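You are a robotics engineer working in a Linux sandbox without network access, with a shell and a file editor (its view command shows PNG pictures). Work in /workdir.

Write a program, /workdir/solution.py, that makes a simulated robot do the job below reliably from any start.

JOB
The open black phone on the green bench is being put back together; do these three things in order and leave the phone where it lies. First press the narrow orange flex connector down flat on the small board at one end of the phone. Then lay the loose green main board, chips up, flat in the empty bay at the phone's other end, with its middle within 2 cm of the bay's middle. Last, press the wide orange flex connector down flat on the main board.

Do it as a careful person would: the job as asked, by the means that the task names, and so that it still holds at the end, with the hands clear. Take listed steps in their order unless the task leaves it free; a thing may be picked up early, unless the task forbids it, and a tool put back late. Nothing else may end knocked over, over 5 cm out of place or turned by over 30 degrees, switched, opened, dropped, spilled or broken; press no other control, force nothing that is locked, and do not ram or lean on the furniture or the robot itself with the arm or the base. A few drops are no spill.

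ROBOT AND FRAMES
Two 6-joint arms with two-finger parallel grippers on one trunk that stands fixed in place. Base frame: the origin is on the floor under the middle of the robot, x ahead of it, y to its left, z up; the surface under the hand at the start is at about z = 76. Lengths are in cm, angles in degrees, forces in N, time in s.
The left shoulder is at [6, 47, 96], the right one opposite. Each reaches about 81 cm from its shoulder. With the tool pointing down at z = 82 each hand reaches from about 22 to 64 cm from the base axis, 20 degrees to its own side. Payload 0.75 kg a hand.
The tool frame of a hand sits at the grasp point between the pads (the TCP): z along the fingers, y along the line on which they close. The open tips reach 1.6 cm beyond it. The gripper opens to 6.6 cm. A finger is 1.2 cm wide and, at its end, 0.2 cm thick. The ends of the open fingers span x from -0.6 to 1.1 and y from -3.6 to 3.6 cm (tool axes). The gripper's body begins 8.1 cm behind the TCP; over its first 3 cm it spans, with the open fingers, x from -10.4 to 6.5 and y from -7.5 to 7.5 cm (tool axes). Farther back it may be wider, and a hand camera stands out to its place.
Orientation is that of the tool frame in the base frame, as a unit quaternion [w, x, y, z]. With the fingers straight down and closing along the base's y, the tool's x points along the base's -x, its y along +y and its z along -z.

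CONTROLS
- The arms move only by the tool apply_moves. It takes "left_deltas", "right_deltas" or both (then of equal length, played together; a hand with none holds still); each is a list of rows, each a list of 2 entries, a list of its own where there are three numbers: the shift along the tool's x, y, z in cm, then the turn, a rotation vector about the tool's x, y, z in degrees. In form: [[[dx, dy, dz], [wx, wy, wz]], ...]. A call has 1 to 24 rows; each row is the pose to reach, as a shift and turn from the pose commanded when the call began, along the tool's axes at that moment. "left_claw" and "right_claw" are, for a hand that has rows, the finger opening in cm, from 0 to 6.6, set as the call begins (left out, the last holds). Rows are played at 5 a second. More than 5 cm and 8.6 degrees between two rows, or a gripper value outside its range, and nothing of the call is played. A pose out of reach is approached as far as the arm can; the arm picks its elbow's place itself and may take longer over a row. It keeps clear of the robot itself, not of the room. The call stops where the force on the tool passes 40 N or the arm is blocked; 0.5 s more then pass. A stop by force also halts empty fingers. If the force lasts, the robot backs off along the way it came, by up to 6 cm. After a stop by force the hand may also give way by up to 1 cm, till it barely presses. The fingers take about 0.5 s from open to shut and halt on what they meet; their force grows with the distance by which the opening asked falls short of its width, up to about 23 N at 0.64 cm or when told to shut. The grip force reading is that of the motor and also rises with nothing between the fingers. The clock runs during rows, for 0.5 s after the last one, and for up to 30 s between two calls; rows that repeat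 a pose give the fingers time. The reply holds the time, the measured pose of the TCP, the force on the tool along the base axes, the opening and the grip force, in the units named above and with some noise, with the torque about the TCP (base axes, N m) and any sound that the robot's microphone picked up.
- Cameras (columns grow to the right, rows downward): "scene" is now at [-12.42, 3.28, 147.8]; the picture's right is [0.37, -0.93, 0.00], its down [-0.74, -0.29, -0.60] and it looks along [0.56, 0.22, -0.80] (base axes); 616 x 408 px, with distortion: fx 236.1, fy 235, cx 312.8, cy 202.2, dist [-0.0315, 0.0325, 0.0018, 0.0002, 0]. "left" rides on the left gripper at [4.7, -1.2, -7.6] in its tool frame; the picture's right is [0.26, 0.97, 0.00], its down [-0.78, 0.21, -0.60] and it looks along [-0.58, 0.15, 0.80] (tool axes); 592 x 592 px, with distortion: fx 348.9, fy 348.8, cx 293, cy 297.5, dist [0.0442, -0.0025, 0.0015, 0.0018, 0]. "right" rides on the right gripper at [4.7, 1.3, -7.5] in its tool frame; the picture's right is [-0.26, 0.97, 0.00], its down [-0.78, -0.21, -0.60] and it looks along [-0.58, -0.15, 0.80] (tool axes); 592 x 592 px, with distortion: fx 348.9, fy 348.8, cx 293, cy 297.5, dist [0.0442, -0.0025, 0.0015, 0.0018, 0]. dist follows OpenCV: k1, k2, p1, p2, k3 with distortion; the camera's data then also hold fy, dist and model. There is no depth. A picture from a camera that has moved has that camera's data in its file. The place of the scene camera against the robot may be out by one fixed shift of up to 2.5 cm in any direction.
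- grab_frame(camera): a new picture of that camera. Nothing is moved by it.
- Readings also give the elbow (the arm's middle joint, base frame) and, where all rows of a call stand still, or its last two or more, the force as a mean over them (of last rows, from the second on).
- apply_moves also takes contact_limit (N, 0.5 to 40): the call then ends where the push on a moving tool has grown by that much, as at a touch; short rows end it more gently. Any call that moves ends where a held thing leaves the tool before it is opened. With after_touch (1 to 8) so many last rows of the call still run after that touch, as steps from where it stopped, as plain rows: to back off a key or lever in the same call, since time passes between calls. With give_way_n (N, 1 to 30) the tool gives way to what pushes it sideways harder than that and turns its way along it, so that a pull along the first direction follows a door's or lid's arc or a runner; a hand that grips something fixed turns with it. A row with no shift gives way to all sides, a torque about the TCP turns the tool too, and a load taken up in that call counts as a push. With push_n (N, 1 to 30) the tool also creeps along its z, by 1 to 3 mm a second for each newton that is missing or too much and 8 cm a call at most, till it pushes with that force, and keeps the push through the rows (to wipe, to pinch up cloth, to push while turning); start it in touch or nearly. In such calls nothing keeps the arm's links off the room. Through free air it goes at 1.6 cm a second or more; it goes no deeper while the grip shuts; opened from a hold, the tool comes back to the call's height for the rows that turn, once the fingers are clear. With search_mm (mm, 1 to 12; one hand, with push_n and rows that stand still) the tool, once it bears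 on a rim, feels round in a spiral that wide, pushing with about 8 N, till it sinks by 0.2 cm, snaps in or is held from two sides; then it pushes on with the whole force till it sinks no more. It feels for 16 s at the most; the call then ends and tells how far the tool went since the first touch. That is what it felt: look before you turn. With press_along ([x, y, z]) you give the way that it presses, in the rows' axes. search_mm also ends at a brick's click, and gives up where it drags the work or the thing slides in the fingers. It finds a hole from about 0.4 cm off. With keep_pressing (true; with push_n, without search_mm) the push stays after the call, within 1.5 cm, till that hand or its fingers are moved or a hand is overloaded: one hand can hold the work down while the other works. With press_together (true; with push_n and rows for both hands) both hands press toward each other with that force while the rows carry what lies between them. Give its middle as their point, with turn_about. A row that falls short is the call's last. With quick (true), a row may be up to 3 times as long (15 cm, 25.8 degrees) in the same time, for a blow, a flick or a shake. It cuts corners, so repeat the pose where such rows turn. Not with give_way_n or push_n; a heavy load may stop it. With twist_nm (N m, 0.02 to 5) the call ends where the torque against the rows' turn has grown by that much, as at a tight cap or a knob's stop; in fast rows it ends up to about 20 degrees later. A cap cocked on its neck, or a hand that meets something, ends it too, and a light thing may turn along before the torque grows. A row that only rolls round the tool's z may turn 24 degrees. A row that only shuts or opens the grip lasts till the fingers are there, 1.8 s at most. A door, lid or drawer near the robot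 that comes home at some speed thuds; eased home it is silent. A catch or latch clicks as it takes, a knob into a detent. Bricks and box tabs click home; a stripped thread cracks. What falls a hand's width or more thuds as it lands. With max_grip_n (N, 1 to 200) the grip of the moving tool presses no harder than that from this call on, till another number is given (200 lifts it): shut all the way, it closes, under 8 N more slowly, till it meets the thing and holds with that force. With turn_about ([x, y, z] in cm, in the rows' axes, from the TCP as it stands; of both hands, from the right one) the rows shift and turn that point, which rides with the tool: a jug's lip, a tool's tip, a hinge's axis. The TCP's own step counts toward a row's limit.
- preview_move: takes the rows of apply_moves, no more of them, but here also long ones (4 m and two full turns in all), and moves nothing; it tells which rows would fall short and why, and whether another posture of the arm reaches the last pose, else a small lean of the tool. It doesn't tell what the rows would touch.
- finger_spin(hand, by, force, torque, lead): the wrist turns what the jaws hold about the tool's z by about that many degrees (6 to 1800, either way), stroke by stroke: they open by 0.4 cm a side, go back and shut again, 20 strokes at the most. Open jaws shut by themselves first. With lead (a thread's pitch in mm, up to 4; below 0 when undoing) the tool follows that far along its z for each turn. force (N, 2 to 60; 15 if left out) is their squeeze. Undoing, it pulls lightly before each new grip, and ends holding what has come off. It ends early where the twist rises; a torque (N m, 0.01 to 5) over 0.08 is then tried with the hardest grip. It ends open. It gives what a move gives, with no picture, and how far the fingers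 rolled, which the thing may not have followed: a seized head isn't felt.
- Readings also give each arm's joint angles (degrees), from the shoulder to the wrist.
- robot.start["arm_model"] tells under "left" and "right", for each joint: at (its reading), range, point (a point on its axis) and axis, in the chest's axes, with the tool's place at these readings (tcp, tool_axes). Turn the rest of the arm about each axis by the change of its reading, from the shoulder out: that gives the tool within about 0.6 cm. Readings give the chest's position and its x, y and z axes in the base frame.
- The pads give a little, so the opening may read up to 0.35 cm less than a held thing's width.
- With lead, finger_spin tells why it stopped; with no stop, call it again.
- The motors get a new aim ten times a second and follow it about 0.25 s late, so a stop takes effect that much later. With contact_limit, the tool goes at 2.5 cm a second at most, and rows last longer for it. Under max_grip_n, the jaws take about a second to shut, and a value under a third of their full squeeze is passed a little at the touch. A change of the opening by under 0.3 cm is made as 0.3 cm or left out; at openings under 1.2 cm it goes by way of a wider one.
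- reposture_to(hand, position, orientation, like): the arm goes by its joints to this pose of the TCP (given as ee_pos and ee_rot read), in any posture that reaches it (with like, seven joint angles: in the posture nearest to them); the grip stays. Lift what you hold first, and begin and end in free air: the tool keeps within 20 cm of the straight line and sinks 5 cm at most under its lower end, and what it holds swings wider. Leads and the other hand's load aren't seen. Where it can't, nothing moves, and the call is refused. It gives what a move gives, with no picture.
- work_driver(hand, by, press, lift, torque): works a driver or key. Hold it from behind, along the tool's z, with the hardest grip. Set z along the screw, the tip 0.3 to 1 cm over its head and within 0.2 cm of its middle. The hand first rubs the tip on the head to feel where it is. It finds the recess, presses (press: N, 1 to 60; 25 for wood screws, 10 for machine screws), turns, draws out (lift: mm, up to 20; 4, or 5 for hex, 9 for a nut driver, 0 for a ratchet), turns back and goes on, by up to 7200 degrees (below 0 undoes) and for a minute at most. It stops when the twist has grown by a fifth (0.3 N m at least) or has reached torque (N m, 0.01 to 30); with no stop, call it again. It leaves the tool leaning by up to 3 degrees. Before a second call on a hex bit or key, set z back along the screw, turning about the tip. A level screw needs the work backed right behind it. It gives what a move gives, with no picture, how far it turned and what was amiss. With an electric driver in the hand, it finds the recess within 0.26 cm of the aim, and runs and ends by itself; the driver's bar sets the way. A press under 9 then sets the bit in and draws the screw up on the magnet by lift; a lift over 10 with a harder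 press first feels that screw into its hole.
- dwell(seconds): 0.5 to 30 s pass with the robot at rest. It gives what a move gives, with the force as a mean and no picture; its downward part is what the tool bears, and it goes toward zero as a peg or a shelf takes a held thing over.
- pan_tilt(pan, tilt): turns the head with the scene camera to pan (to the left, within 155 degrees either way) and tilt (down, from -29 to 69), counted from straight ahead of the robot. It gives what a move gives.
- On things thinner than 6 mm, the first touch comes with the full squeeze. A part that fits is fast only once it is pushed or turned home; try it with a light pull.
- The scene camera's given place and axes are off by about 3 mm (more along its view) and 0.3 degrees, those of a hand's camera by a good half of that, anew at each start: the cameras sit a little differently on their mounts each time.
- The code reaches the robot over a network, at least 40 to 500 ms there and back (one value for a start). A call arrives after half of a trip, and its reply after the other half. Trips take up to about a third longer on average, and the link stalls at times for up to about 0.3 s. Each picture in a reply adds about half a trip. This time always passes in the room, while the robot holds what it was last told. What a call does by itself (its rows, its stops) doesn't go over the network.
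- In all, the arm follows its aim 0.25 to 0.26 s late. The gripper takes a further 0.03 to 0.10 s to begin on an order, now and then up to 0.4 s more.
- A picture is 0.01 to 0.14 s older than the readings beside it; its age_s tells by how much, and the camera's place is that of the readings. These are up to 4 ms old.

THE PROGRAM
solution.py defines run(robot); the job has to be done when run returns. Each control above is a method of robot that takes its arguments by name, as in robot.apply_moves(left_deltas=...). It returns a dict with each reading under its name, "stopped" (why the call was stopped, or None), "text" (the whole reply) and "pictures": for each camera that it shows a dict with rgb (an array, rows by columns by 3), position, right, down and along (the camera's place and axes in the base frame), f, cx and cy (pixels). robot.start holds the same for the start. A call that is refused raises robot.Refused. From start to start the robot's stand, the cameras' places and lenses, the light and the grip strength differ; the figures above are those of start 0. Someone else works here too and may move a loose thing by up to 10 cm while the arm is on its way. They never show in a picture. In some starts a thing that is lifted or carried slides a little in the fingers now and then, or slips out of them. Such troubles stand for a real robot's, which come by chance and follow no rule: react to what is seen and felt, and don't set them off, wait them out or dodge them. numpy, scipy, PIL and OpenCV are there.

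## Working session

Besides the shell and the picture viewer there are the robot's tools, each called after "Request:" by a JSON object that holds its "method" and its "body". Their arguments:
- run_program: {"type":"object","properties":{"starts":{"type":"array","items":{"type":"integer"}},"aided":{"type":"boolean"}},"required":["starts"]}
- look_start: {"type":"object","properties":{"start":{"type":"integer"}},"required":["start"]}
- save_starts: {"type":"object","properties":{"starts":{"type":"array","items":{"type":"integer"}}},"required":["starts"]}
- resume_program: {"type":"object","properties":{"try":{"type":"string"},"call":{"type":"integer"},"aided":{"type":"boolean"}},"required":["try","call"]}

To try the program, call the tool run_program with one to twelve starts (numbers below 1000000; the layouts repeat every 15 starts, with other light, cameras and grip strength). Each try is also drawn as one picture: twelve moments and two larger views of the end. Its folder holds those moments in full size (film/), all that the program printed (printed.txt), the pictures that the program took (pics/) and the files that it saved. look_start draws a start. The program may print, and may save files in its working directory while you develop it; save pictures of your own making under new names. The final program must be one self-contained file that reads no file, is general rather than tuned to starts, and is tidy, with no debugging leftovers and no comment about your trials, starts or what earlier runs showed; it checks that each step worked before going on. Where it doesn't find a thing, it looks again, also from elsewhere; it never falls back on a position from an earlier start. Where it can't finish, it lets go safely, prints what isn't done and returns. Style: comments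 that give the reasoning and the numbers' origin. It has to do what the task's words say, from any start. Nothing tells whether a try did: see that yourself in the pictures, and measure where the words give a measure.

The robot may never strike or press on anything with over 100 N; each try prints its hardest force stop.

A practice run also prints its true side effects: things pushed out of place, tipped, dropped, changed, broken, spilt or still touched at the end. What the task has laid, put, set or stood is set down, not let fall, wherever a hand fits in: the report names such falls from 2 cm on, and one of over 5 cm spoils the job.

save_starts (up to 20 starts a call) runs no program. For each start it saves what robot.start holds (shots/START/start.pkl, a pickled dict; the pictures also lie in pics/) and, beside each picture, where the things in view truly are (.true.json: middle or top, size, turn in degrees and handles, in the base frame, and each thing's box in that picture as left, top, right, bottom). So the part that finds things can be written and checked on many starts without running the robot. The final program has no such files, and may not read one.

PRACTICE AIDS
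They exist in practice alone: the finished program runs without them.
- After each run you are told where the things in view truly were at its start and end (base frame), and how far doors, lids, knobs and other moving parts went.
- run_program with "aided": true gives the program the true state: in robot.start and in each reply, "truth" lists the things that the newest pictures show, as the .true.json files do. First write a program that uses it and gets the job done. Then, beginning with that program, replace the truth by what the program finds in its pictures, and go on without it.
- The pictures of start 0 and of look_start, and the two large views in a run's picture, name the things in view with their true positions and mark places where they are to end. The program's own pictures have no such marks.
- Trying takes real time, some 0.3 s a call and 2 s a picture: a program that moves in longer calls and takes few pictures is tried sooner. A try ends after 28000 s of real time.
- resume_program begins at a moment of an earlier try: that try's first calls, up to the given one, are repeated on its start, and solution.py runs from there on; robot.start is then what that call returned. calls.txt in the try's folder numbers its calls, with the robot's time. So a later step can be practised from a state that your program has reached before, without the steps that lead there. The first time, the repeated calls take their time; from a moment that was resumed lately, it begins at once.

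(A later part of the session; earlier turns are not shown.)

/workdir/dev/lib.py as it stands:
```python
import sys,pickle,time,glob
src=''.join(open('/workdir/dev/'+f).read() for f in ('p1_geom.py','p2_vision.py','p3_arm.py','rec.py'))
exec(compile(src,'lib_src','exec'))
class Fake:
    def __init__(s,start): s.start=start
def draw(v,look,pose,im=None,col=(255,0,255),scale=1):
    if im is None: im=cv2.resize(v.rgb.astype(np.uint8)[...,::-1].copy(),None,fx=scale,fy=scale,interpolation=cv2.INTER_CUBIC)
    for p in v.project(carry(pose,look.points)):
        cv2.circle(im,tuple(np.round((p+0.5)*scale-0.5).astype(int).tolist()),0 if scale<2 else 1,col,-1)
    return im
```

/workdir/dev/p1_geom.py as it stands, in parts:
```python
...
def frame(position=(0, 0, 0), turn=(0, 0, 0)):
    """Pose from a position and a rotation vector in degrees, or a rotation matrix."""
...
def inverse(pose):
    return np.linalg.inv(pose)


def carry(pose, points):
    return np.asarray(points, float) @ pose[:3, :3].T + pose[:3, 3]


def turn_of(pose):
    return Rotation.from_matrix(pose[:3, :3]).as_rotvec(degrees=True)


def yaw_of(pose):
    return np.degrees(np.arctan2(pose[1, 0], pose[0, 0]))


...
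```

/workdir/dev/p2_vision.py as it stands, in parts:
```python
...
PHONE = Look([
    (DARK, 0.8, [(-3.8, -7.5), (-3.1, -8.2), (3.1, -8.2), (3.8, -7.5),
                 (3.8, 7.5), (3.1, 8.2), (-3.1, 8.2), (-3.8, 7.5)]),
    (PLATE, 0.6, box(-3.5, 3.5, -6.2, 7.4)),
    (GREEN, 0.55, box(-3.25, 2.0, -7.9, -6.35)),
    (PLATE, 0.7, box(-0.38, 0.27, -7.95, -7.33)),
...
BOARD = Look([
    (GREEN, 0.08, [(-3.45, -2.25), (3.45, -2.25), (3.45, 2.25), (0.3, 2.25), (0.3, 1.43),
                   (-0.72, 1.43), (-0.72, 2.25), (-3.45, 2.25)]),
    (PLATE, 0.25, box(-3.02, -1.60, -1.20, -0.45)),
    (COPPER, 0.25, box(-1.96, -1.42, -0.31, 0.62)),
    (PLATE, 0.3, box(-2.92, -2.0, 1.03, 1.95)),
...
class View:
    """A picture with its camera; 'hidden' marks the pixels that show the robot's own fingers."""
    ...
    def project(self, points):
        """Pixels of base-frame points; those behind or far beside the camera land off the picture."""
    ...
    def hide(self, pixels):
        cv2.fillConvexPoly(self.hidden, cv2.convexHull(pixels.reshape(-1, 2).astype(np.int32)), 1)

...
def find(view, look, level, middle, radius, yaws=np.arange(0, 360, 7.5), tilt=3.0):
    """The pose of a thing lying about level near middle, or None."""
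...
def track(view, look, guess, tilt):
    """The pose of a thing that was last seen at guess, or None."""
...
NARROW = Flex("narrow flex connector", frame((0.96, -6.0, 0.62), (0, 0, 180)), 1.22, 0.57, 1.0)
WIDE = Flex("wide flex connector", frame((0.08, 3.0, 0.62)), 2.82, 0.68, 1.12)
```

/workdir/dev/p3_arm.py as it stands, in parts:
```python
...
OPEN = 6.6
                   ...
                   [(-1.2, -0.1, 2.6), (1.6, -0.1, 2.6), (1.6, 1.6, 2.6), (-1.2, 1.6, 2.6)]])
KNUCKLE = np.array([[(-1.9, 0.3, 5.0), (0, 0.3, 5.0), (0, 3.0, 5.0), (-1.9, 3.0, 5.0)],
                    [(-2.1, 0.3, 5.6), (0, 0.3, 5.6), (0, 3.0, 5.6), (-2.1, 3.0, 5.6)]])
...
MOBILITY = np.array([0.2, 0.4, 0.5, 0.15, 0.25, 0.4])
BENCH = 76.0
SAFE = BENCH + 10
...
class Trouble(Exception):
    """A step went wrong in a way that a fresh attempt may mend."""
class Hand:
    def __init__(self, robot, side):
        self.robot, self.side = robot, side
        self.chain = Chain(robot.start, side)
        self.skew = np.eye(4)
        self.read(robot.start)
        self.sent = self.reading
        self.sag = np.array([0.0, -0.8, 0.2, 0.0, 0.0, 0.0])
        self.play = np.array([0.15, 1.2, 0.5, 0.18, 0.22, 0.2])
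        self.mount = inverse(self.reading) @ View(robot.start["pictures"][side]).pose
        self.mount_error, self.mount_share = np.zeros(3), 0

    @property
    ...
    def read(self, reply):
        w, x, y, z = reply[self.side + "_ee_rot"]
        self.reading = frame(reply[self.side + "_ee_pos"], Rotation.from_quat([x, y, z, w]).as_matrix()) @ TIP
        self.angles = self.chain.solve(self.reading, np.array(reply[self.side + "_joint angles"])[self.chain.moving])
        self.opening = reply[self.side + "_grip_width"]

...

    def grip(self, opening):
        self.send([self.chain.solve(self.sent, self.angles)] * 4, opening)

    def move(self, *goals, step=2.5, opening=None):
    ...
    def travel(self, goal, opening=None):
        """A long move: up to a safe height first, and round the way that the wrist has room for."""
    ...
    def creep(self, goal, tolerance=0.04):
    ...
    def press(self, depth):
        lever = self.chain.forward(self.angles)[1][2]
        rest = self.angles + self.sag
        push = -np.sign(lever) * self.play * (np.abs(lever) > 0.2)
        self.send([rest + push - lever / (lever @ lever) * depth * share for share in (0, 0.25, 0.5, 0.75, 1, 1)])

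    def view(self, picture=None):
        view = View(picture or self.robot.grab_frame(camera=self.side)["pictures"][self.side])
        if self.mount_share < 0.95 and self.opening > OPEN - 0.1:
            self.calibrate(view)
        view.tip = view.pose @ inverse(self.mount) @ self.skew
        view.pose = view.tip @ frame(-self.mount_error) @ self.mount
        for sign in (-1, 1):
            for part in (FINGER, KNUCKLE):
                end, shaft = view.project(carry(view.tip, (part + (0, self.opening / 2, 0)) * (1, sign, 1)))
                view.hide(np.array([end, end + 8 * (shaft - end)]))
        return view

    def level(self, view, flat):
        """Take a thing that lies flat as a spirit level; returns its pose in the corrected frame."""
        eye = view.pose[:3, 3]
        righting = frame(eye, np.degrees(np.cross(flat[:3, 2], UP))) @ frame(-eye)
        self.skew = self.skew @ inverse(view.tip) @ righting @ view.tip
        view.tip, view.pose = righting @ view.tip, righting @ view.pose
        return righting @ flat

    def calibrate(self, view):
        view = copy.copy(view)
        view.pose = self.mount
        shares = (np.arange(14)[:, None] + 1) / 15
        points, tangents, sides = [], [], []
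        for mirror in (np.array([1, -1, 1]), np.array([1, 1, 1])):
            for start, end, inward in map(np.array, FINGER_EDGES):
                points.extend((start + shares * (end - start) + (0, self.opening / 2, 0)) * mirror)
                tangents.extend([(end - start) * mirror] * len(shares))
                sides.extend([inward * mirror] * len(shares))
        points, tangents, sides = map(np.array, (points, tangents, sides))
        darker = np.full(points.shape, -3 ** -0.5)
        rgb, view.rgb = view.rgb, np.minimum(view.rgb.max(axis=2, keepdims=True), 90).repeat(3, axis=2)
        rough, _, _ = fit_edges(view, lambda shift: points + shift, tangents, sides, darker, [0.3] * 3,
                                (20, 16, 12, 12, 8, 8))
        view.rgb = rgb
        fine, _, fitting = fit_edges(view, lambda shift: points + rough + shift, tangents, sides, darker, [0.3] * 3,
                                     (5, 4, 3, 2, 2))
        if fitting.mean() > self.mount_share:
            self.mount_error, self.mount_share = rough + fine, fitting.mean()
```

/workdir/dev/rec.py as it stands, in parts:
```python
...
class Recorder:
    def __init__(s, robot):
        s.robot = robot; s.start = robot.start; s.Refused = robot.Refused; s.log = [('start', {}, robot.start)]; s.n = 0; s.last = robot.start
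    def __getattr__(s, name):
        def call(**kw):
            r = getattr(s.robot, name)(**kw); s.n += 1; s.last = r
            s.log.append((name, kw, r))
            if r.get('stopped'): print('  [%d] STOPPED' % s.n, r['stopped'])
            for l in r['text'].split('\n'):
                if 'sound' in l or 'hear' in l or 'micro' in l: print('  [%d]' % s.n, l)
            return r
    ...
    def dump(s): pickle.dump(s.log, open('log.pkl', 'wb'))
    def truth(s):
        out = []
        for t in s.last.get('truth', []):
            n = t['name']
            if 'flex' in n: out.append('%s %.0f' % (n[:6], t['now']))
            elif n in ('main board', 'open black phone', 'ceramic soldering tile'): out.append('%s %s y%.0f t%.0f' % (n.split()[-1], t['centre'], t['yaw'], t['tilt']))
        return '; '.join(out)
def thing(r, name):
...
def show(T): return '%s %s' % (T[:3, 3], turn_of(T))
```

View /workdir/v/a.png

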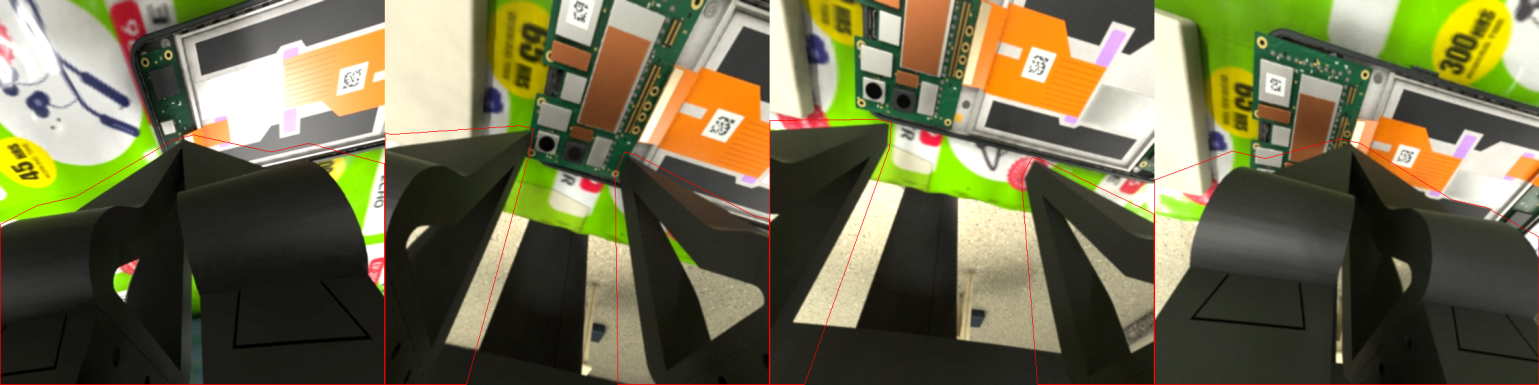

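```bash
cd /workdir; python3 - <<'E'
p='dev/p3_arm.py'; s=open(p).read()
i=s.index("KNUCKLE = "); j=s.index("SLIP = ")
s=s[:i]+"""KNUCKLE = np.array([[(-1.6, 1.0, 5.0), (0, 1.0, 5.0), (0, 2.8, 5.0), (-1.6, 2.8, 5.0)],
                    [(-1.8, 1.0, 5.6), (0, 1.0, 5.6), (0, 2.8, 5.6), (-1.8, 2.8, 5.6)]])
"""+s[j:]
open(p,'w').write(s)
E
cat > dev/p4_job.py <<'E'
# ---------------------------------------------------------------- the job

BACKWARD = frame(turn=(0, 0, 180))
GRIP = frame((-2.5, 0, 0)) @ BACKWARD
BOARD_BOX = np.array([(x, y, z) for x in (-3.55, 3.55) for y in (-2.35, 2.35) for z in (0, 0.3)])
BAY = frame((0, 5.6, 0.42))
RIM = 0.9
SPOTS = [(38, 0), (38, 13), (48, 0), (48, 13), (29, 0), (29, 13), (38, -12), (38, 26), (48, 26), (29, 26)]


def slanted(y, z, slope=7):
    """The board in the phone's frame, with its socket edge at y, z and its far edge raised."""
    return frame((0, y, z), (slope, 0, 0)) @ frame((0, 2.25, 0))


def upright(pose):
    return frame(pose[:3, 3], (0, 0, yaw_of(pose)))


class Thing:
    def __init__(self, name, look, flat):
        self.name, self.look, self.flat, self.pose = name, look, flat, None


class Job:
    def __init__(self, robot):
        self.robot = robot
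        self.hands = [Hand(robot, "left"), Hand(robot, "right")]
        self.phone, self.board = Thing("phone", PHONE, True), Thing("main board", BOARD, False)
        self.working = None
        self.held = None
        self.picked_at = None

    # -- seeing

    def look(self, hand, *things):
        view = hand.view()
        if self.held is not None:
            self.board.pose = view.tip @ self.held
        for thing in things:
            if thing is self.phone and self.board.pose is not None:
                view.hide(view.project(carry(self.board.pose, BOARD_BOX)))
            guess, tilt = (upright(thing.pose), 0.5) if thing.flat else (thing.pose, 4)
            pose = track(view, thing.look, guess, tilt)
            if pose is None:
                raise Trouble(f"the {thing.name} isn't where it was")
            thing.pose = pose
            if thing is self.board and self.held is not None:
                self.held = inverse(view.tip) @ pose
        return view

    def seek(self, hand, thing):
        last = np.array(SPOTS[0]) if thing.pose is None else thing.pose[:2, 3]
        mirror = (1, 1 if hand.side == "left" else -1)
        spots = sorted(np.array(SPOTS) * mirror, key=lambda spot: np.linalg.norm(spot - last))
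        for spot, height in [(last, 9)] + [(spot, 17) for spot in [last] + spots]:
            hand.travel(hand.within_reach(frame((spot[0] - 1, spot[1], BENCH + height)) @ BACKWARD), OPEN)
            view = hand.view()
            pose = find(view, thing.look, BENCH + (0 if thing.flat else 0.7), spot, height + 2,
                        tilt=3 if thing.flat else 8)
            if pose is not None:
                thing.pose = hand.level(view, pose) if thing.flat else pose
                return
        raise Trouble(f"the {thing.name} is nowhere to be seen")

    # -- moving

    def park(self, hand):
        hand.travel(frame((32, 27 if hand.side == "left" else -27, BENCH + 20), (0, 0, yaw_of(hand.tip))), OPEN)

    def take_turn(self, *points):
        hand = min(self.hands, key=lambda hand: max(map(hand.distance, points)))
        if hand is not self.working:
            self.park(self.hands[hand is self.hands[0]])
            self.working = hand
        return hand

    def align(self, hand, things, goal, tolerance, step=2.5, opening=None):
        """Move and look in turn until the tip is at goal(), which follows what is seen."""
        hand.move(goal(), step=step, opening=opening)
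        for _ in range(6):
            view = self.look(hand, *things)
            miss = inverse(goal()) @ view.tip
            self.note('align', miss)
            if np.all(np.abs(miss[:3, 3]) < tolerance) and np.abs(turn_of(miss)).max() < 1 + 2 * np.min(tolerance):
                return view
            if np.abs(miss[:3, 3]).max() > 0.3 or np.abs(turn_of(miss)).max() > 1.5:
                hand.move(goal(), step=step)
            else:
                hand.creep(goal())
        raise Trouble(f"the {hand.side} hand doesn't get to its place")

    def back_off(self, hand):
        hand.move(frame((0, 0, 1)) @ hand.tip, frame((0, 0, 3)) @ hand.tip, step=0.5)

    # -- the flex connectors

    def flex_angle(self, hand, flex):
        for shift in (2.0, 0.0):
            middle = carry(flex.hinge, (0, 0.5, 0))
            hand.move(upright(self.phone.pose) @ frame((middle[0] + shift, middle[1], 4)) @ BACKWARD, opening=OPEN)
            angle = flex.angle(self.look(hand, self.phone), self.phone.pose)
            self.note('angle %s' % angle)
            if angle is not None:
                return angle
        raise Trouble(f"the {flex.name} can't be made out")

    def press_flex(self, flex):
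        hand = self.take_turn(carry(self.phone.pose, flex.hinge[:3, 3]))
        self.seek(hand, self.phone)
        angle = np.radians(self.flex_angle(hand, flex))

        def over(length, height):
            x, y, _ = carry(flex.hinge, (0, length, 0))
            return upright(self.phone.pose) @ frame((x, y, height)) @ BACKWARD

        aim = 0.62 * flex.length
        above = 1.25 + flex.length * np.sin(angle)
        self.align(hand, [self.phone], lambda: over(aim * np.cos(angle), above + 1), 0.5, opening=0)
        self.align(hand, [self.phone], lambda: over(aim * np.cos(angle), above), (0.15, 0.1, 0.3), step=0.5)
        hand.move(over(aim, 0.65), step=0.2)
        hand.press(1.0)
        x, y, z = (inverse(self.phone.pose @ flex.hinge) @ self.look(hand, self.phone).tip)[:3, 3]
        self.note('pressed at %.2f %.2f %.2f' % (x, y, z))
        self.back_off(hand)
        angle = self.flex_angle(hand, flex)
        if angle > 9:
            raise Trouble(f"the {flex.name} still stands at {angle:.0f} degrees")

    # -- the main board

    def pick_board(self, hand):
        def over(height):
            return self.board.pose @ frame((0, 0, height)) @ GRIP

        self.align(hand, [self.board], lambda: over(3.5), 0.7, opening=5.5)
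        self.align(hand, [self.board], lambda: over(0.7), (0.2, 0.15, 0.25), step=0.7)
        for depth in (0.1, 0.2, 0.4):
            hand.move(over(-depth), step=0.25)
            miss = inverse(over(0)) @ self.look(hand, self.board).tip
            self.note('down', miss)
            if miss[2, 3] < 0.07:
                break
        if abs(miss[1, 3]) > 0.45:
            raise Trouble("a finger has come down on the main board")
        self.picked_at = hand.tip
        hand.grip(0)
        self.held = inverse(self.look(hand, self.board).tip) @ self.board.pose
        hand.move(frame((0, 0, 0.8)) @ hand.tip, step=0.4)
        self.look(hand, self.board)
        self.note('held %.2f' % hand.opening, self.held)
        if abs(hand.opening - 4.45) > 0.3 or abs(self.held[2, 3]) > 0.4:
            raise Trouble("the main board didn't come along")

    def slide_in(self, hand):
        def board_at(pose):
            return lambda: upright(self.phone.pose) @ pose @ inverse(self.held)

        things = [self.board, self.phone]
        self.align(hand, things, board_at(slanted(4.9, 1.9)), 0.5, step=1.5)
        self.align(hand, things, board_at(slanted(4.7, 0.68)), (0.12, 0.25, 0.1), step=0.4)
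        self.align(hand, things, board_at(slanted(3.7, 0.68)), (0.12, 0.2, 0.1), step=0.3)
        self.align(hand, things, board_at(slanted(3.36, 0.68)), (0.07, 0.07, 0.1), step=0.3)
        self.held = None
        hand.grip(hand.opening + 0.4)
        self.look(hand, *things); self.note('released')
        self.back_off(hand)

    def board_in_phone(self, hand):
        hand.move(upright(self.phone.pose) @ frame((-2, 4, 5)) @ BACKWARD, opening=OPEN)
        self.look(hand, self.board, self.phone)
        self.note('check')
        return inverse(self.phone.pose @ BAY) @ self.board.pose

    def lay_board(self):
        hand = self.take_turn(carry(self.phone.pose, BAY[:3, 3]), self.board.pose[:3, 3])
        self.seek(hand, self.phone)
        self.seek(hand, self.board)
        self.pick_board(hand)
        self.slide_in(hand)
        lie = self.board_in_phone(hand)

    def glance(self):
        for hand in self.hands:
            view = hand.view(self.robot.start["pictures"][hand.side])
            for thing in (self.phone, self.board):
                if thing.pose is None:
                    thing.pose = find(view, thing.look, BENCH + (0 if thing.flat else 0.7), view.pose[:2, 3] + (8, 0), 20)
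        for thing, hand in ((self.phone, self.hands[1]), (self.board, self.hands[0])):
            if thing.pose is None:
                self.park(self.hands[hand is self.hands[0]])
                self.working = hand
                self.seek(hand, thing)

    def note(self, *words):
        pass


E
python3 - <<'E'
p='/workdir/dev/p3_arm.py'; s=open(p).read()
s=s.replace('''    def grip(self''','''    def distance(self, point):
        return np.linalg.norm(point[:2] - self.chain.points[0, :2])

    def within_reach(self, pose):
        shoulder, pose = self.chain.points[0, :2], pose.copy()
        pose[:2, 3] = shoulder + (pose[:2, 3] - shoulder) * min(1, REACH / self.distance(pose[:3, 3]))
        return pose

    def grip(self''').replace("BENCH = 76.0","REACH = 57.0\nBENCH = 76.0")
open(p,'w').write(s)
E
cat > dev/dbg.py <<'E'
def _note(self, tag, pose=None):
    rb = self.robot; h = self.working
    s = '%d %.0fs %s' % (rb.n, rb.clock, tag)
    if pose is not None: s += ' ' + show(pose)
    if self.board.pose is not None and np.linalg.norm((inverse(self.phone.pose) @ self.board.pose)[:2, 3] - (0, 5.6)) < 4 and tag != 'check0':
        s += ' B ' + show(inverse(self.phone.pose) @ self.board.pose)
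    print(' '.join(s.split()).replace('[ ', '['), '|', rb.truth())
Job.note = _note
E
python3 - <<'E'
p='/workdir/dev/rec.py'; s=open(p).read()
s=s.replace("s.last = robot.start\n","s.last = robot.start; s.clock = 0\n").replace("s.n += 1; s.last = r","s.n += 1; s.last = r; s.clock = r.get('clock', s.clock)")
s=s.replace("""out.append('%s %.0f' % (n[:6], t['now']))""","""out.append('%s%.0f' % (n[0], t['now']))""")
s=s.replace("""elif n in ('main board', 'open black phone', 'ceramic soldering tile'): out.append('%s %s y%.0f t%.0f' % (n.split()[-1], t['centre'], t['yaw'], t['tilt']))""","""elif n in ('main board', 'open black phone'): out.append('%s %s y%.0f t%.0f' % (n.split()[-1][0], ','.join(map(str, t['centre'])), t['yaw'] + 90, t['tilt']))""")
s=s.replace("return '; '.join(out)","return ' '.join(sorted(out))")
open(p,'w').write(s)
E
cat > dev/f1.py <<'E'
def run(robot):
    rb = Recorder(robot)
    try:
        job = Job(rb)
        job.glance()
        job.press_flex(NARROW)
        job.lay_board()
        job.press_flex(WIDE)
        job.park(job.working)
    finally:
        rb.dump()
E
cat > dev/mk.sh <<'E'
cd /workdir; cat dev/p1_geom.py dev/p2_vision.py dev/p3_arm.py dev/p4_job.py dev/rec.py dev/dbg.py dev/$1 > solution.py; python3 -m py_compile solution.py
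E
sed -i "s/'p3_arm.py','rec.py'/'p3_arm.py','p4_job.py','rec.py'/" dev/lib.py; sh dev/mk.sh f1.py
```

```text
(no output)
```

Request:
{"method": "run_program", "body": {"starts": [1], "aided": true}}

```text
start 1: the program crashed; ended at 46 s after 41 calls; force stops 0; side effects: none; picture: runs/011_start1/film.png
truly, at the start (base frame, cm): narrow flex connector middle [44.0, -8.5, 76.8], turned to 22.0 degrees (shut 0.0, open 100.0); main board middle [42.0, 14.0, 77.4], turned -90.0 degrees; main board bay top [43.0, 3.6, 76.3], turned -89.0 degrees; wide flex connector middle [43.1, 1.7, 76.9], turned to 24.0 degrees (shut 0.0, open 100.0); charging board middle [42.4, -9.1, 76.5], turned -90.0 degrees; open black phone middle [43.0, -2.0, 76.4], turned -90.0 degrees; ceramic soldering tile middle [42.0, 14.0, 76.6], turned -90.0 degrees; alcohol dabber pot middle [53.5, 22.5, 78.6], turned -90.0 degrees; warmer dial middle [60.5, -9.5, 79.8], turned to 0.0 degrees (shut 0.0, open 270.0); warmer switch middle [61.1, -14.8, 79.8], turned to -11.0 degrees (shut -11.0, open 11.0); flux jar lid middle [55.0, -27.0, 78.8], turned -90.0 degrees; flux swab middle [44.1, -31.0, 76.3], turned -4.0 degrees; flux jar middle [55.0, -27.0, 77.5], turned -90.0 degrees; opening pick middle [53.9, 30.1, 76.1], turned 10.0 degrees; opening pick middle [54.8, 33.7, 76.1], turned -40.0 degrees; screen warmer middle [68.0, -7.0, 80.5], turned -90.0 degrees
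truly, at the end (base frame, cm): narrow flex connector middle [44.0, -8.5, 76.8], turned to 22.0 degrees (shut 0.0, open 100.0); main board middle [42.0, 14.0, 77.4], turned -90.0 degrees; main board bay top [43.0, 3.6, 76.3], turned -89.0 degrees; wide flex connector middle [43.1, 1.7, 76.9], turned to 24.0 degrees (shut 0.0, open 100.0); charging board middle [42.4, -9.1, 76.5], turned -90.0 degrees; open black phone middle [43.0, -2.0, 76.4], turned -90.0 degrees; power key middle [46.9, -0.1, 76.4], slid to -0.0 (shut 0.0, open 0.1); bench drawer middle [51.3, -4.2, 65.9], slid to 0.0 (shut 0.0, open 32.0); flux jar lid middle [55.0, -27.0, 78.8], turned -90.0 degrees; flux jar middle [55.0, -27.0, 77.5], turned -90.0 degrees; ceramic soldering tile middle [42.0, 14.0, 76.6], turned -90.0 degrees; flux swab middle [44.1, -31.0, 76.3], turned -4.0 degrees; screen warmer middle [68.0, -7.0, 80.5], turned -90.0 degrees; alcohol dabber pot middle [53.5, 22.5, 78.6], turned -90.0 degrees; test button middle [64.2, 12.1, 78.0], slid to -0.0 (shut 0.0, open 0.2); opening pick middle [53.9, 30.1, 76.1], turned 10.0 degrees
truly, parts that move: narrow flex connector turns from 0 (shut) to 100 (open) degrees: 22 at the start, 22 to 22 on the way, 22 at the end; wide flex connector turns from 0 (shut) to 100 (open) degrees: 24 at the start, 24 to 24 on the way, 24 at the end; warmer dial turns from 0 (shut) to 270 (open) degrees: 0 at the start, 0 to 0 on the way, 0 at the end; warmer switch turns from -11 (shut) to 11 (open) degrees: -11 at the start, -11 to -11 on the way, -11 at the end; bench drawer slides from 0 (shut) to 320 (open) mm: 0 at the start, 0 to 0 on the way, 0 at the end; test button slides from 0 (shut) to 2 (open) mm: -0 at the start, -0 to -0 on the way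, -0 at the end; power key slides from 0 (shut) to 1 (open) mm: -0 at the start, -0 to -0 on the way, -0 at the end
8 24s angle 27.8351709167885 | b 42.0,14.0,77.4 y0 t0 n22 p 43.0,-2.0,76.4 y0 t0 w24
10 25s align [0.05 -0.41 0.15] [-0.02 0.13 0.18] | b 42.0,14.0,77.4 y0 t0 n22 p 43.0,-2.0,76.4 y0 t0 w24
12 27s align [-0.03 -0.2 0.11] [-0.1 0.13 -0.18] | b 42.0,14.0,77.4 y0 t0 n22 p 43.0,-2.0,76.4 y0 t0 w24
32 42s align [-0.09 -0.16 0.02] [-0.05 0.05 0.04] | b 42.0,14.0,77.4 y0 t0 n22 p 43.0,-2.0,76.4 y0 t0 w24
34 43s align [-0.1 -0.16 0.03] [-0.07 0.07 0.04] | b 42.0,14.0,77.4 y0 t0 n22 p 43.0,-2.0,76.4 y0 t0 w24
36 44s align [-0.12 -0.18 0.03] [-0.14 0.13 0.04] | b 42.0,14.0,77.4 y0 t0 n22 p 43.0,-2.0,76.4 y0 t0 w24
38 44s align [-0.11 -0.18 0.03] [-0.14 0.12 0.04] | b 42.0,14.0,77.4 y0 t0 n22 p 43.0,-2.0,76.4 y0 t0 w24
40 45s align [-0.11 -0.17 0.02] [-0.14 0.12 0.04] | b 42.0,14.0,77.4 y0 t0 n22 p 43.0,-2.0,76.4 y0 t0 w24
Traceback (most recent call last):
  File "solution.py", line 765, in run
    job.press_flex(NARROW)
    ~~~~~~~~~~~~~~^^^^^^^^
  File "solution.py", line 647, in press_flex
    self.align(hand, [self.phone], lambda: over(aim * np.cos(angle), above), (0.15, 0.1, 0.3), step=0.5)
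    ~~~~~~~~~~^^^^^^^^^^^^^^^^^^^^^^^^^^^^^^^^^^^^^^^^^^^^^^^^^^^^^^^^^^^^^^^^^^^^^^^^^^^^^^^^^^^^^^^^^^
  File "solution.py", line 618, in align
    raise Trouble(f"the {hand.side} hand doesn't get to its place")
<run_path>.Trouble: the right hand doesn't get to its place
```

```bash
cd /workdir; cat > dev/t10.py <<'E'
exec(open('/workdir/dev/lib.py').read())
np.set_printoptions(precision=3)
for d,side in(('011_start1','right'),('008_start1','left'),('007_start0','left')):
    log=pickle.load(open('/workdir/runs/%s/log.pkl'%d,'rb')); H=Hand(Fake(log[0][2]),side); print(d,show(H.mount)); k=0
    for i,(name,kw,r) in enumerate(log):
        if name=='grab_frame':
            k+=1
            if k<5 or k%6==0:
                v=View(r['pictures'][side]); print(i,show(inverse(H.reading)@v.pose@inverse(H.mount)),H.opening,{k:x for k,x in r['pictures'][side].items() if k in('position','along','age_s')})
        elif 'left_ee_pos' in r: H.read(r)
E
python3 dev/t10.py
```

```text
011_start1 [-4.383  1.334  9.137] [117.39   90.336  30.007]
6 [-0.058 -0.152 -0.032] [-0.104  0.183 -0.072] 6.6 {'position': array([46.74, -4.24, 94.21]), 'along': array([-0.577,  0.151, -0.802]), 'age_s': 0.033}
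8 [-0.056 -0.185 -0.002] [-0.002  0.116 -0.017] 6.6 {'position': array([ 50.77, -10.49,  88.95]), 'along': array([-0.601,  0.157, -0.783]), 'age_s': 0.031}
10 [-0.054 -0.156 -0.023] [-0.017  0.192  0.012] 0.0 {'position': array([ 48.92, -10.05,  87.73]), 'along': array([-0.602,  0.153, -0.784]), 'age_s': 0.027}
12 [-0.046 -0.172  0.018] [ 0.016  0.075 -0.091] 0.0 {'position': array([ 48.98, -10.31,  86.71]), 'along': array([-0.601,  0.158, -0.783]), 'age_s': 0.047}
34 [-0.094 -0.194  0.006] [-0.072  0.124 -0.089] 0.0 {'position': array([ 49.11, -10.31,  86.62]), 'along': array([-0.603,  0.155, -0.783]), 'age_s': 0.023}
008_start1 [-4.43  -1.229  9.103] [ 93.113 120.994  40.24 ]
4 [ 0.059 -0.1   -0.011] [-0.154  0.172 -0.04 ] 6.6 {'position': array([41.27,  9.31, 98.71]), 'along': array([-0.578, -0.148, -0.802]), 'age_s': 0.037}
6 [ 0.049 -0.11   0.003] [-0.152  0.129 -0.092] 5.61 {'position': array([43.13, 15.86, 90.42]), 'along': array([-0.548, -0.171, -0.819]), 'age_s': 0.02}
8 [ 0.071 -0.086 -0.026] [-0.118  0.194  0.027] 5.61 {'position': array([43.53, 15.95, 90.17]), 'along': array([-0.556, -0.189, -0.809]), 'age_s': 0.052}
10 [ 0.082 -0.096 -0.028] [-0.078  0.131 -0.04 ] 5.61 {'position': array([43.59, 15.89, 90.22]), 'along': array([-0.551, -0.198, -0.811]), 'age_s': 0.047}
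14 [ 0.079 -0.075 -0.024] [-0.082  0.136  0.004] 5.61 {'position': array([43.46, 15.92, 86.95]), 'along': array([-0.555, -0.195, -0.809]), 'age_s': 0.028}
26 [ 0.062 -0.1   -0.007] [-0.153  0.126 -0.038] 4.4 {'position': array([42.31,  7.23, 86.92]), 'along': array([-0.542, -0.211, -0.813]), 'age_s': 0.043}
38 [ 0.064 -0.092 -0.031] [-0.075  0.206  0.016] 4.4 {'position': array([44.35,  4.64, 85.93]), 'along': array([-0.534, -0.135, -0.834]), 'age_s': 0.047}
51 [ 0.044 -0.063 -0.022] [-0.127  0.139 -0.068] 0.0 {'position': array([47.03,  3.35, 86.24]), 'along': array([-0.55 , -0.193, -0.812]), 'age_s': 0.028}
63 [ 0.071 -0.104  0.005] [-0.07   0.103 -0.042] 0.0 {'position': array([46.92,  3.26, 85.85]), 'along': array([-0.552, -0.183, -0.814]), 'age_s': 0.035}
007_start0 [-4.5   -1.285  9.075] [ 93.197 120.901  40.052]
3 [ 0.003 -0.002 -0.009] [-0.006  0.008 -0.028] 6.6 {'position': array([ 33.86,   6.75, 102.02]), 'along': array([ 0.352,  0.153, -0.924]), 'age_s': 0.02}
5 [0.003 0.01  0.021] [0.069 0.044 0.039] 5.6 {'position': array([25.22, 13.72, 90.01]), 'along': array([ 0.582,  0.132, -0.802]), 'age_s': 0.023}
7 [-0.021  0.     0.012] [-0.049  0.153  0.054] 5.6 {'position': array([25.24, 12.98, 90.39]), 'along': array([ 0.57 ,  0.141, -0.81 ]), 'age_s': 0.043}
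9 [-0.03   0.027 -0.002] [-0.08   0.122  0.08 ] 5.6 {'position': array([25.51, 13.05, 87.38]), 'along': array([ 0.572,  0.136, -0.809]), 'age_s': 0.029}
13 [-0.006 -0.008  0.021] [ 0.073  0.134 -0.015] 5.6 {'position': array([25.43, 13.05, 86.43]), 'along': array([ 0.565,  0.145, -0.812]), 'age_s': 0.051}
25 [-0.049 -0.004  0.021] [ 0.028 -0.011 -0.047] 4.4 {'position': array([26.26,  2.42, 85.84]), 'along': array([ 0.564,  0.251, -0.787]), 'age_s': 0.039}
37 [-0.028  0.005 -0.001] [ 0.119  0.018 -0.051] 5.03 {'position': array([26.39,  1.25, 85.82]), 'along': array([ 0.561,  0.247, -0.79 ]), 'age_s': 0.052}
```

```bash
cd /workdir; python3 - <<'E'
p='dev/p3_arm.py'; s=open(p).read()
s=s.replace('''        self.mount = inverse(self.reading) @ View(robot.start["pictures"][side]).pose
        self.mount_error, self.mount_share = np.zeros(3), 0
''','''        self.mount, self.mount_share = None, -1
        self.calibrate(View(robot.start["pictures"][side]))
''')
s=s.replace('''        view.tip = view.pose @ inverse(self.mount) @ self.skew
        view.pose = view.tip @ frame(-self.mount_error) @ self.mount
''','''        view.pose = self.tip @ self.mount
''').replace("carry(view.tip, (part","carry(self.tip, (part")
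s=s.replace('''        self.skew = self.skew @ inverse(view.tip) @ righting @ view.tip
        view.tip, view.pose = righting @ view.tip, righting @ view.pose
''','''        self.skew = inverse(self.reading) @ righting @ self.tip
''').replace('''    def level(self, view, flat):''','''    def level(self, flat):''').replace("eye = view.pose[:3, 3]","eye = (self.tip @ self.mount)[:3, 3]")
s=s.replace("        view.pose = self.mount\n","        view.pose = inverse(self.reading) @ view.pose\n")
s=s.replace("self.mount_error, self.mount_share = rough + fine, fitting.mean()","self.mount, self.mount_share = frame(-rough - fine) @ view.pose, fitting.mean()")
open(p,'w').write(s)
p='dev/p4_job.py'; s=open(p).read()
s=s.replace("hand.level(view, pose)","hand.level(pose)").replace("view.tip","hand.tip")
s=s.replace('''            view = self.look(hand, *things)
            miss''','''            self.look(hand, *things)
            miss''').replace("                return view\n            if np.abs(miss","                return\n            if np.abs(miss")
s=s.replace('''        x, y, z = (inverse(self.phone.pose @ flex.hinge) @ self.look(hand, self.phone).tip)[:3, 3]''','''        self.look(hand, self.phone)
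        x, y, z = (inverse(self.phone.pose @ flex.hinge) @ hand.tip)[:3, 3]''')
s=s.replace('''            miss = inverse(over(0)) @ self.look(hand, self.board).tip''','''            self.look(hand, self.board)
            miss = inverse(over(0)) @ hand.tip''')
s=s.replace('''        self.held = inverse(self.look(hand, self.board).tip) @ self.board.pose''','''        self.look(hand, self.board)
        self.held = inverse(hand.tip) @ self.board.pose''')
open(p,'w').write(s)
E
sh dev/mk.sh f1.py
```

```text
(no output)
```

Request:
{"method": "run_program", "body": {"starts": [1], "aided": true}}

```text
start 1: the program crashed; ended at 37 s after 18 calls; force stops 0; side effects: none; picture: runs/012_start1/film.png
truly, at the start (base frame, cm): narrow flex connector middle [44.0, -8.5, 76.8], turned to 22.0 degrees (shut 0.0, open 100.0); main board middle [42.0, 14.0, 77.4], turned -90.0 degrees; main board bay top [43.0, 3.6, 76.3], turned -89.0 degrees; wide flex connector middle [43.1, 1.7, 76.9], turned to 24.0 degrees (shut 0.0, open 100.0); charging board middle [42.4, -9.1, 76.5], turned -90.0 degrees; open black phone middle [43.0, -2.0, 76.4], turned -90.0 degrees; ceramic soldering tile middle [42.0, 14.0, 76.6], turned -90.0 degrees; alcohol dabber pot middle [53.5, 22.5, 78.6], turned -90.0 degrees; warmer dial middle [60.5, -9.5, 79.8], turned to 0.0 degrees (shut 0.0, open 270.0); warmer switch middle [61.1, -14.8, 79.8], turned to -11.0 degrees (shut -11.0, open 11.0); flux jar lid middle [55.0, -27.0, 78.8], turned -90.0 degrees; flux swab middle [44.1, -31.0, 76.3], turned -4.0 degrees; flux jar middle [55.0, -27.0, 77.5], turned -90.0 degrees; opening pick middle [53.9, 30.1, 76.1], turned 10.0 degrees; opening pick middle [54.8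, 33.7, 76.1], turned -40.0 degrees; screen warmer middle [68.0, -7.0, 80.5], turned -90.0 degrees
truly, at the end (base frame, cm): narrow flex connector middle [44.1, -8.4, 76.6], turned to 1.4 degrees (shut 0.0, open 100.0); main board middle [42.0, 14.0, 77.4], turned -90.0 degrees; main board bay top [43.1, 3.7, 76.3], turned -89.0 degrees; wide flex connector middle [43.2, 1.8, 76.9], turned to 24.0 degrees (shut 0.0, open 100.0); charging board middle [42.5, -9.0, 76.5], turned -90.0 degrees; open black phone middle [43.1, -1.9, 76.4], turned -90.0 degrees; power key middle [47.0, 0.0, 76.4], slid to -0.0 (shut 0.0, open 0.1); bench drawer middle [51.3, -4.2, 65.9], slid to 0.0 (shut 0.0, open 32.0); flux jar lid middle [55.0, -27.0, 78.8], turned -90.0 degrees; flux jar middle [55.0, -27.0, 77.5], turned -90.0 degrees; screen warmer middle [68.0, -7.0, 80.5], turned -90.0 degrees; flux swab middle [44.1, -31.0, 76.3], turned -4.0 degrees; ceramic soldering tile middle [42.0, 14.0, 76.6], turned -90.0 degrees; test button middle [64.2, 12.1, 78.0], slid to -0.0 (shut 0.0, open 0.2); alcohol dabber pot middle [53.5, 22.5, 78.6], turned -90.0 degrees; opening pick middle [53.9, 30.1, 76.1], turned 10.0 degrees
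truly, parts that move: narrow flex connector turns from 0 (shut) to 100 (open) degrees: 22 at the start, 0.3 to 22 on the way, 1.4 at the end; wide flex connector turns from 0 (shut) to 100 (open) degrees: 24 at the start, 24 to 24 on the way, 24 at the end; warmer dial turns from 0 (shut) to 270 (open) degrees: 0 at the start, 0 to 0 on the way, 0 at the end; warmer switch turns from -11 (shut) to 11 (open) degrees: -11 at the start, -11 to -11 on the way, -11 at the end; bench drawer slides from 0 (shut) to 320 (open) mm: 0 at the start, 0 to 0 on the way, 0 at the end; test button slides from 0 (shut) to 2 (open) mm: -0 at the start, -0 to -0 on the way, -0 at the end; power key slides from 0 (shut) to 1 (open) mm: -0 at the start, -0 to -0 on the way, -0 at the end
8 24s angle 21.438623882672577 | b 42.0,14.0,77.4 y0 t0 n22 p 43.0,-2.0,76.4 y0 t0 w24
10 25s align [0.14 -0.2 0.18] [0.19 -0.08 0.24] | b 42.0,14.0,77.4 y0 t0 n22 p 43.0,-2.0,76.4 y0 t0 w24
12 27s align [0.06 0.04 0.06] [0.09 -0.08 -0.09] | b 42.0,14.0,77.4 y0 t0 n22 p 43.0,-2.0,76.4 y0 t0 w24
  [14] heard: thud
15 32s pressed at 0.19 0.74 0.15 | b 42.0,14.0,77.4 y0 t0 n0 p 43.1,-1.9,76.4 y0 t0 w24
18 36s angle 9.241447079109493 | b 42.0,14.0,77.4 y0 t0 n1 p 43.1,-1.9,76.4 y0 t0 w24
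Traceback (most recent call last):
  File "solution.py", line 766, in run
    job.press_flex(NARROW)
    ~~~~~~~~~~~~~~^^^^^^^^
  File "solution.py", line 654, in press_flex
    raise Trouble(f"the {flex.name} still stands at {angle:.0f} degrees")
<run_path>.Trouble: the narrow flex connector still stands at 9 degrees
```

```bash
cd /workdir; head -30 runs/012_start1/printed.txt | cut -c1-200
```

```text
8 24s angle 21.438623882672577 | b 42.0,14.0,77.4 y0 t0 n22 p 43.0,-2.0,76.4 y0 t0 w24
10 25s align [0.14 -0.2 0.18] [0.19 -0.08 0.24] | b 42.0,14.0,77.4 y0 t0 n22 p 43.0,-2.0,76.4 y0 t0 w24
12 27s align [0.06 0.04 0.06] [0.09 -0.08 -0.09] | b 42.0,14.0,77.4 y0 t0 n22 p 43.0,-2.0,76.4 y0 t0 w24
  [14] heard: thud
15 32s pressed at 0.19 0.74 0.15 | b 42.0,14.0,77.4 y0 t0 n0 p 43.1,-1.9,76.4 y0 t0 w24
18 36s angle 9.241447079109493 | b 42.0,14.0,77.4 y0 t0 n1 p 43.1,-1.9,76.4 y0 t0 w24
Traceback (most recent call last):
  File "solution.py", line 766, in run
    job.press_flex(NARROW)
    ~~~~~~~~~~~~~~^^^^^^^^
  File "solution.py", line 654, in press_flex
    raise Trouble(f"the {flex.name} still stands at {angle:.0f} degrees")
<run_path>.Trouble: the narrow flex connector still stands at 9 degrees
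```

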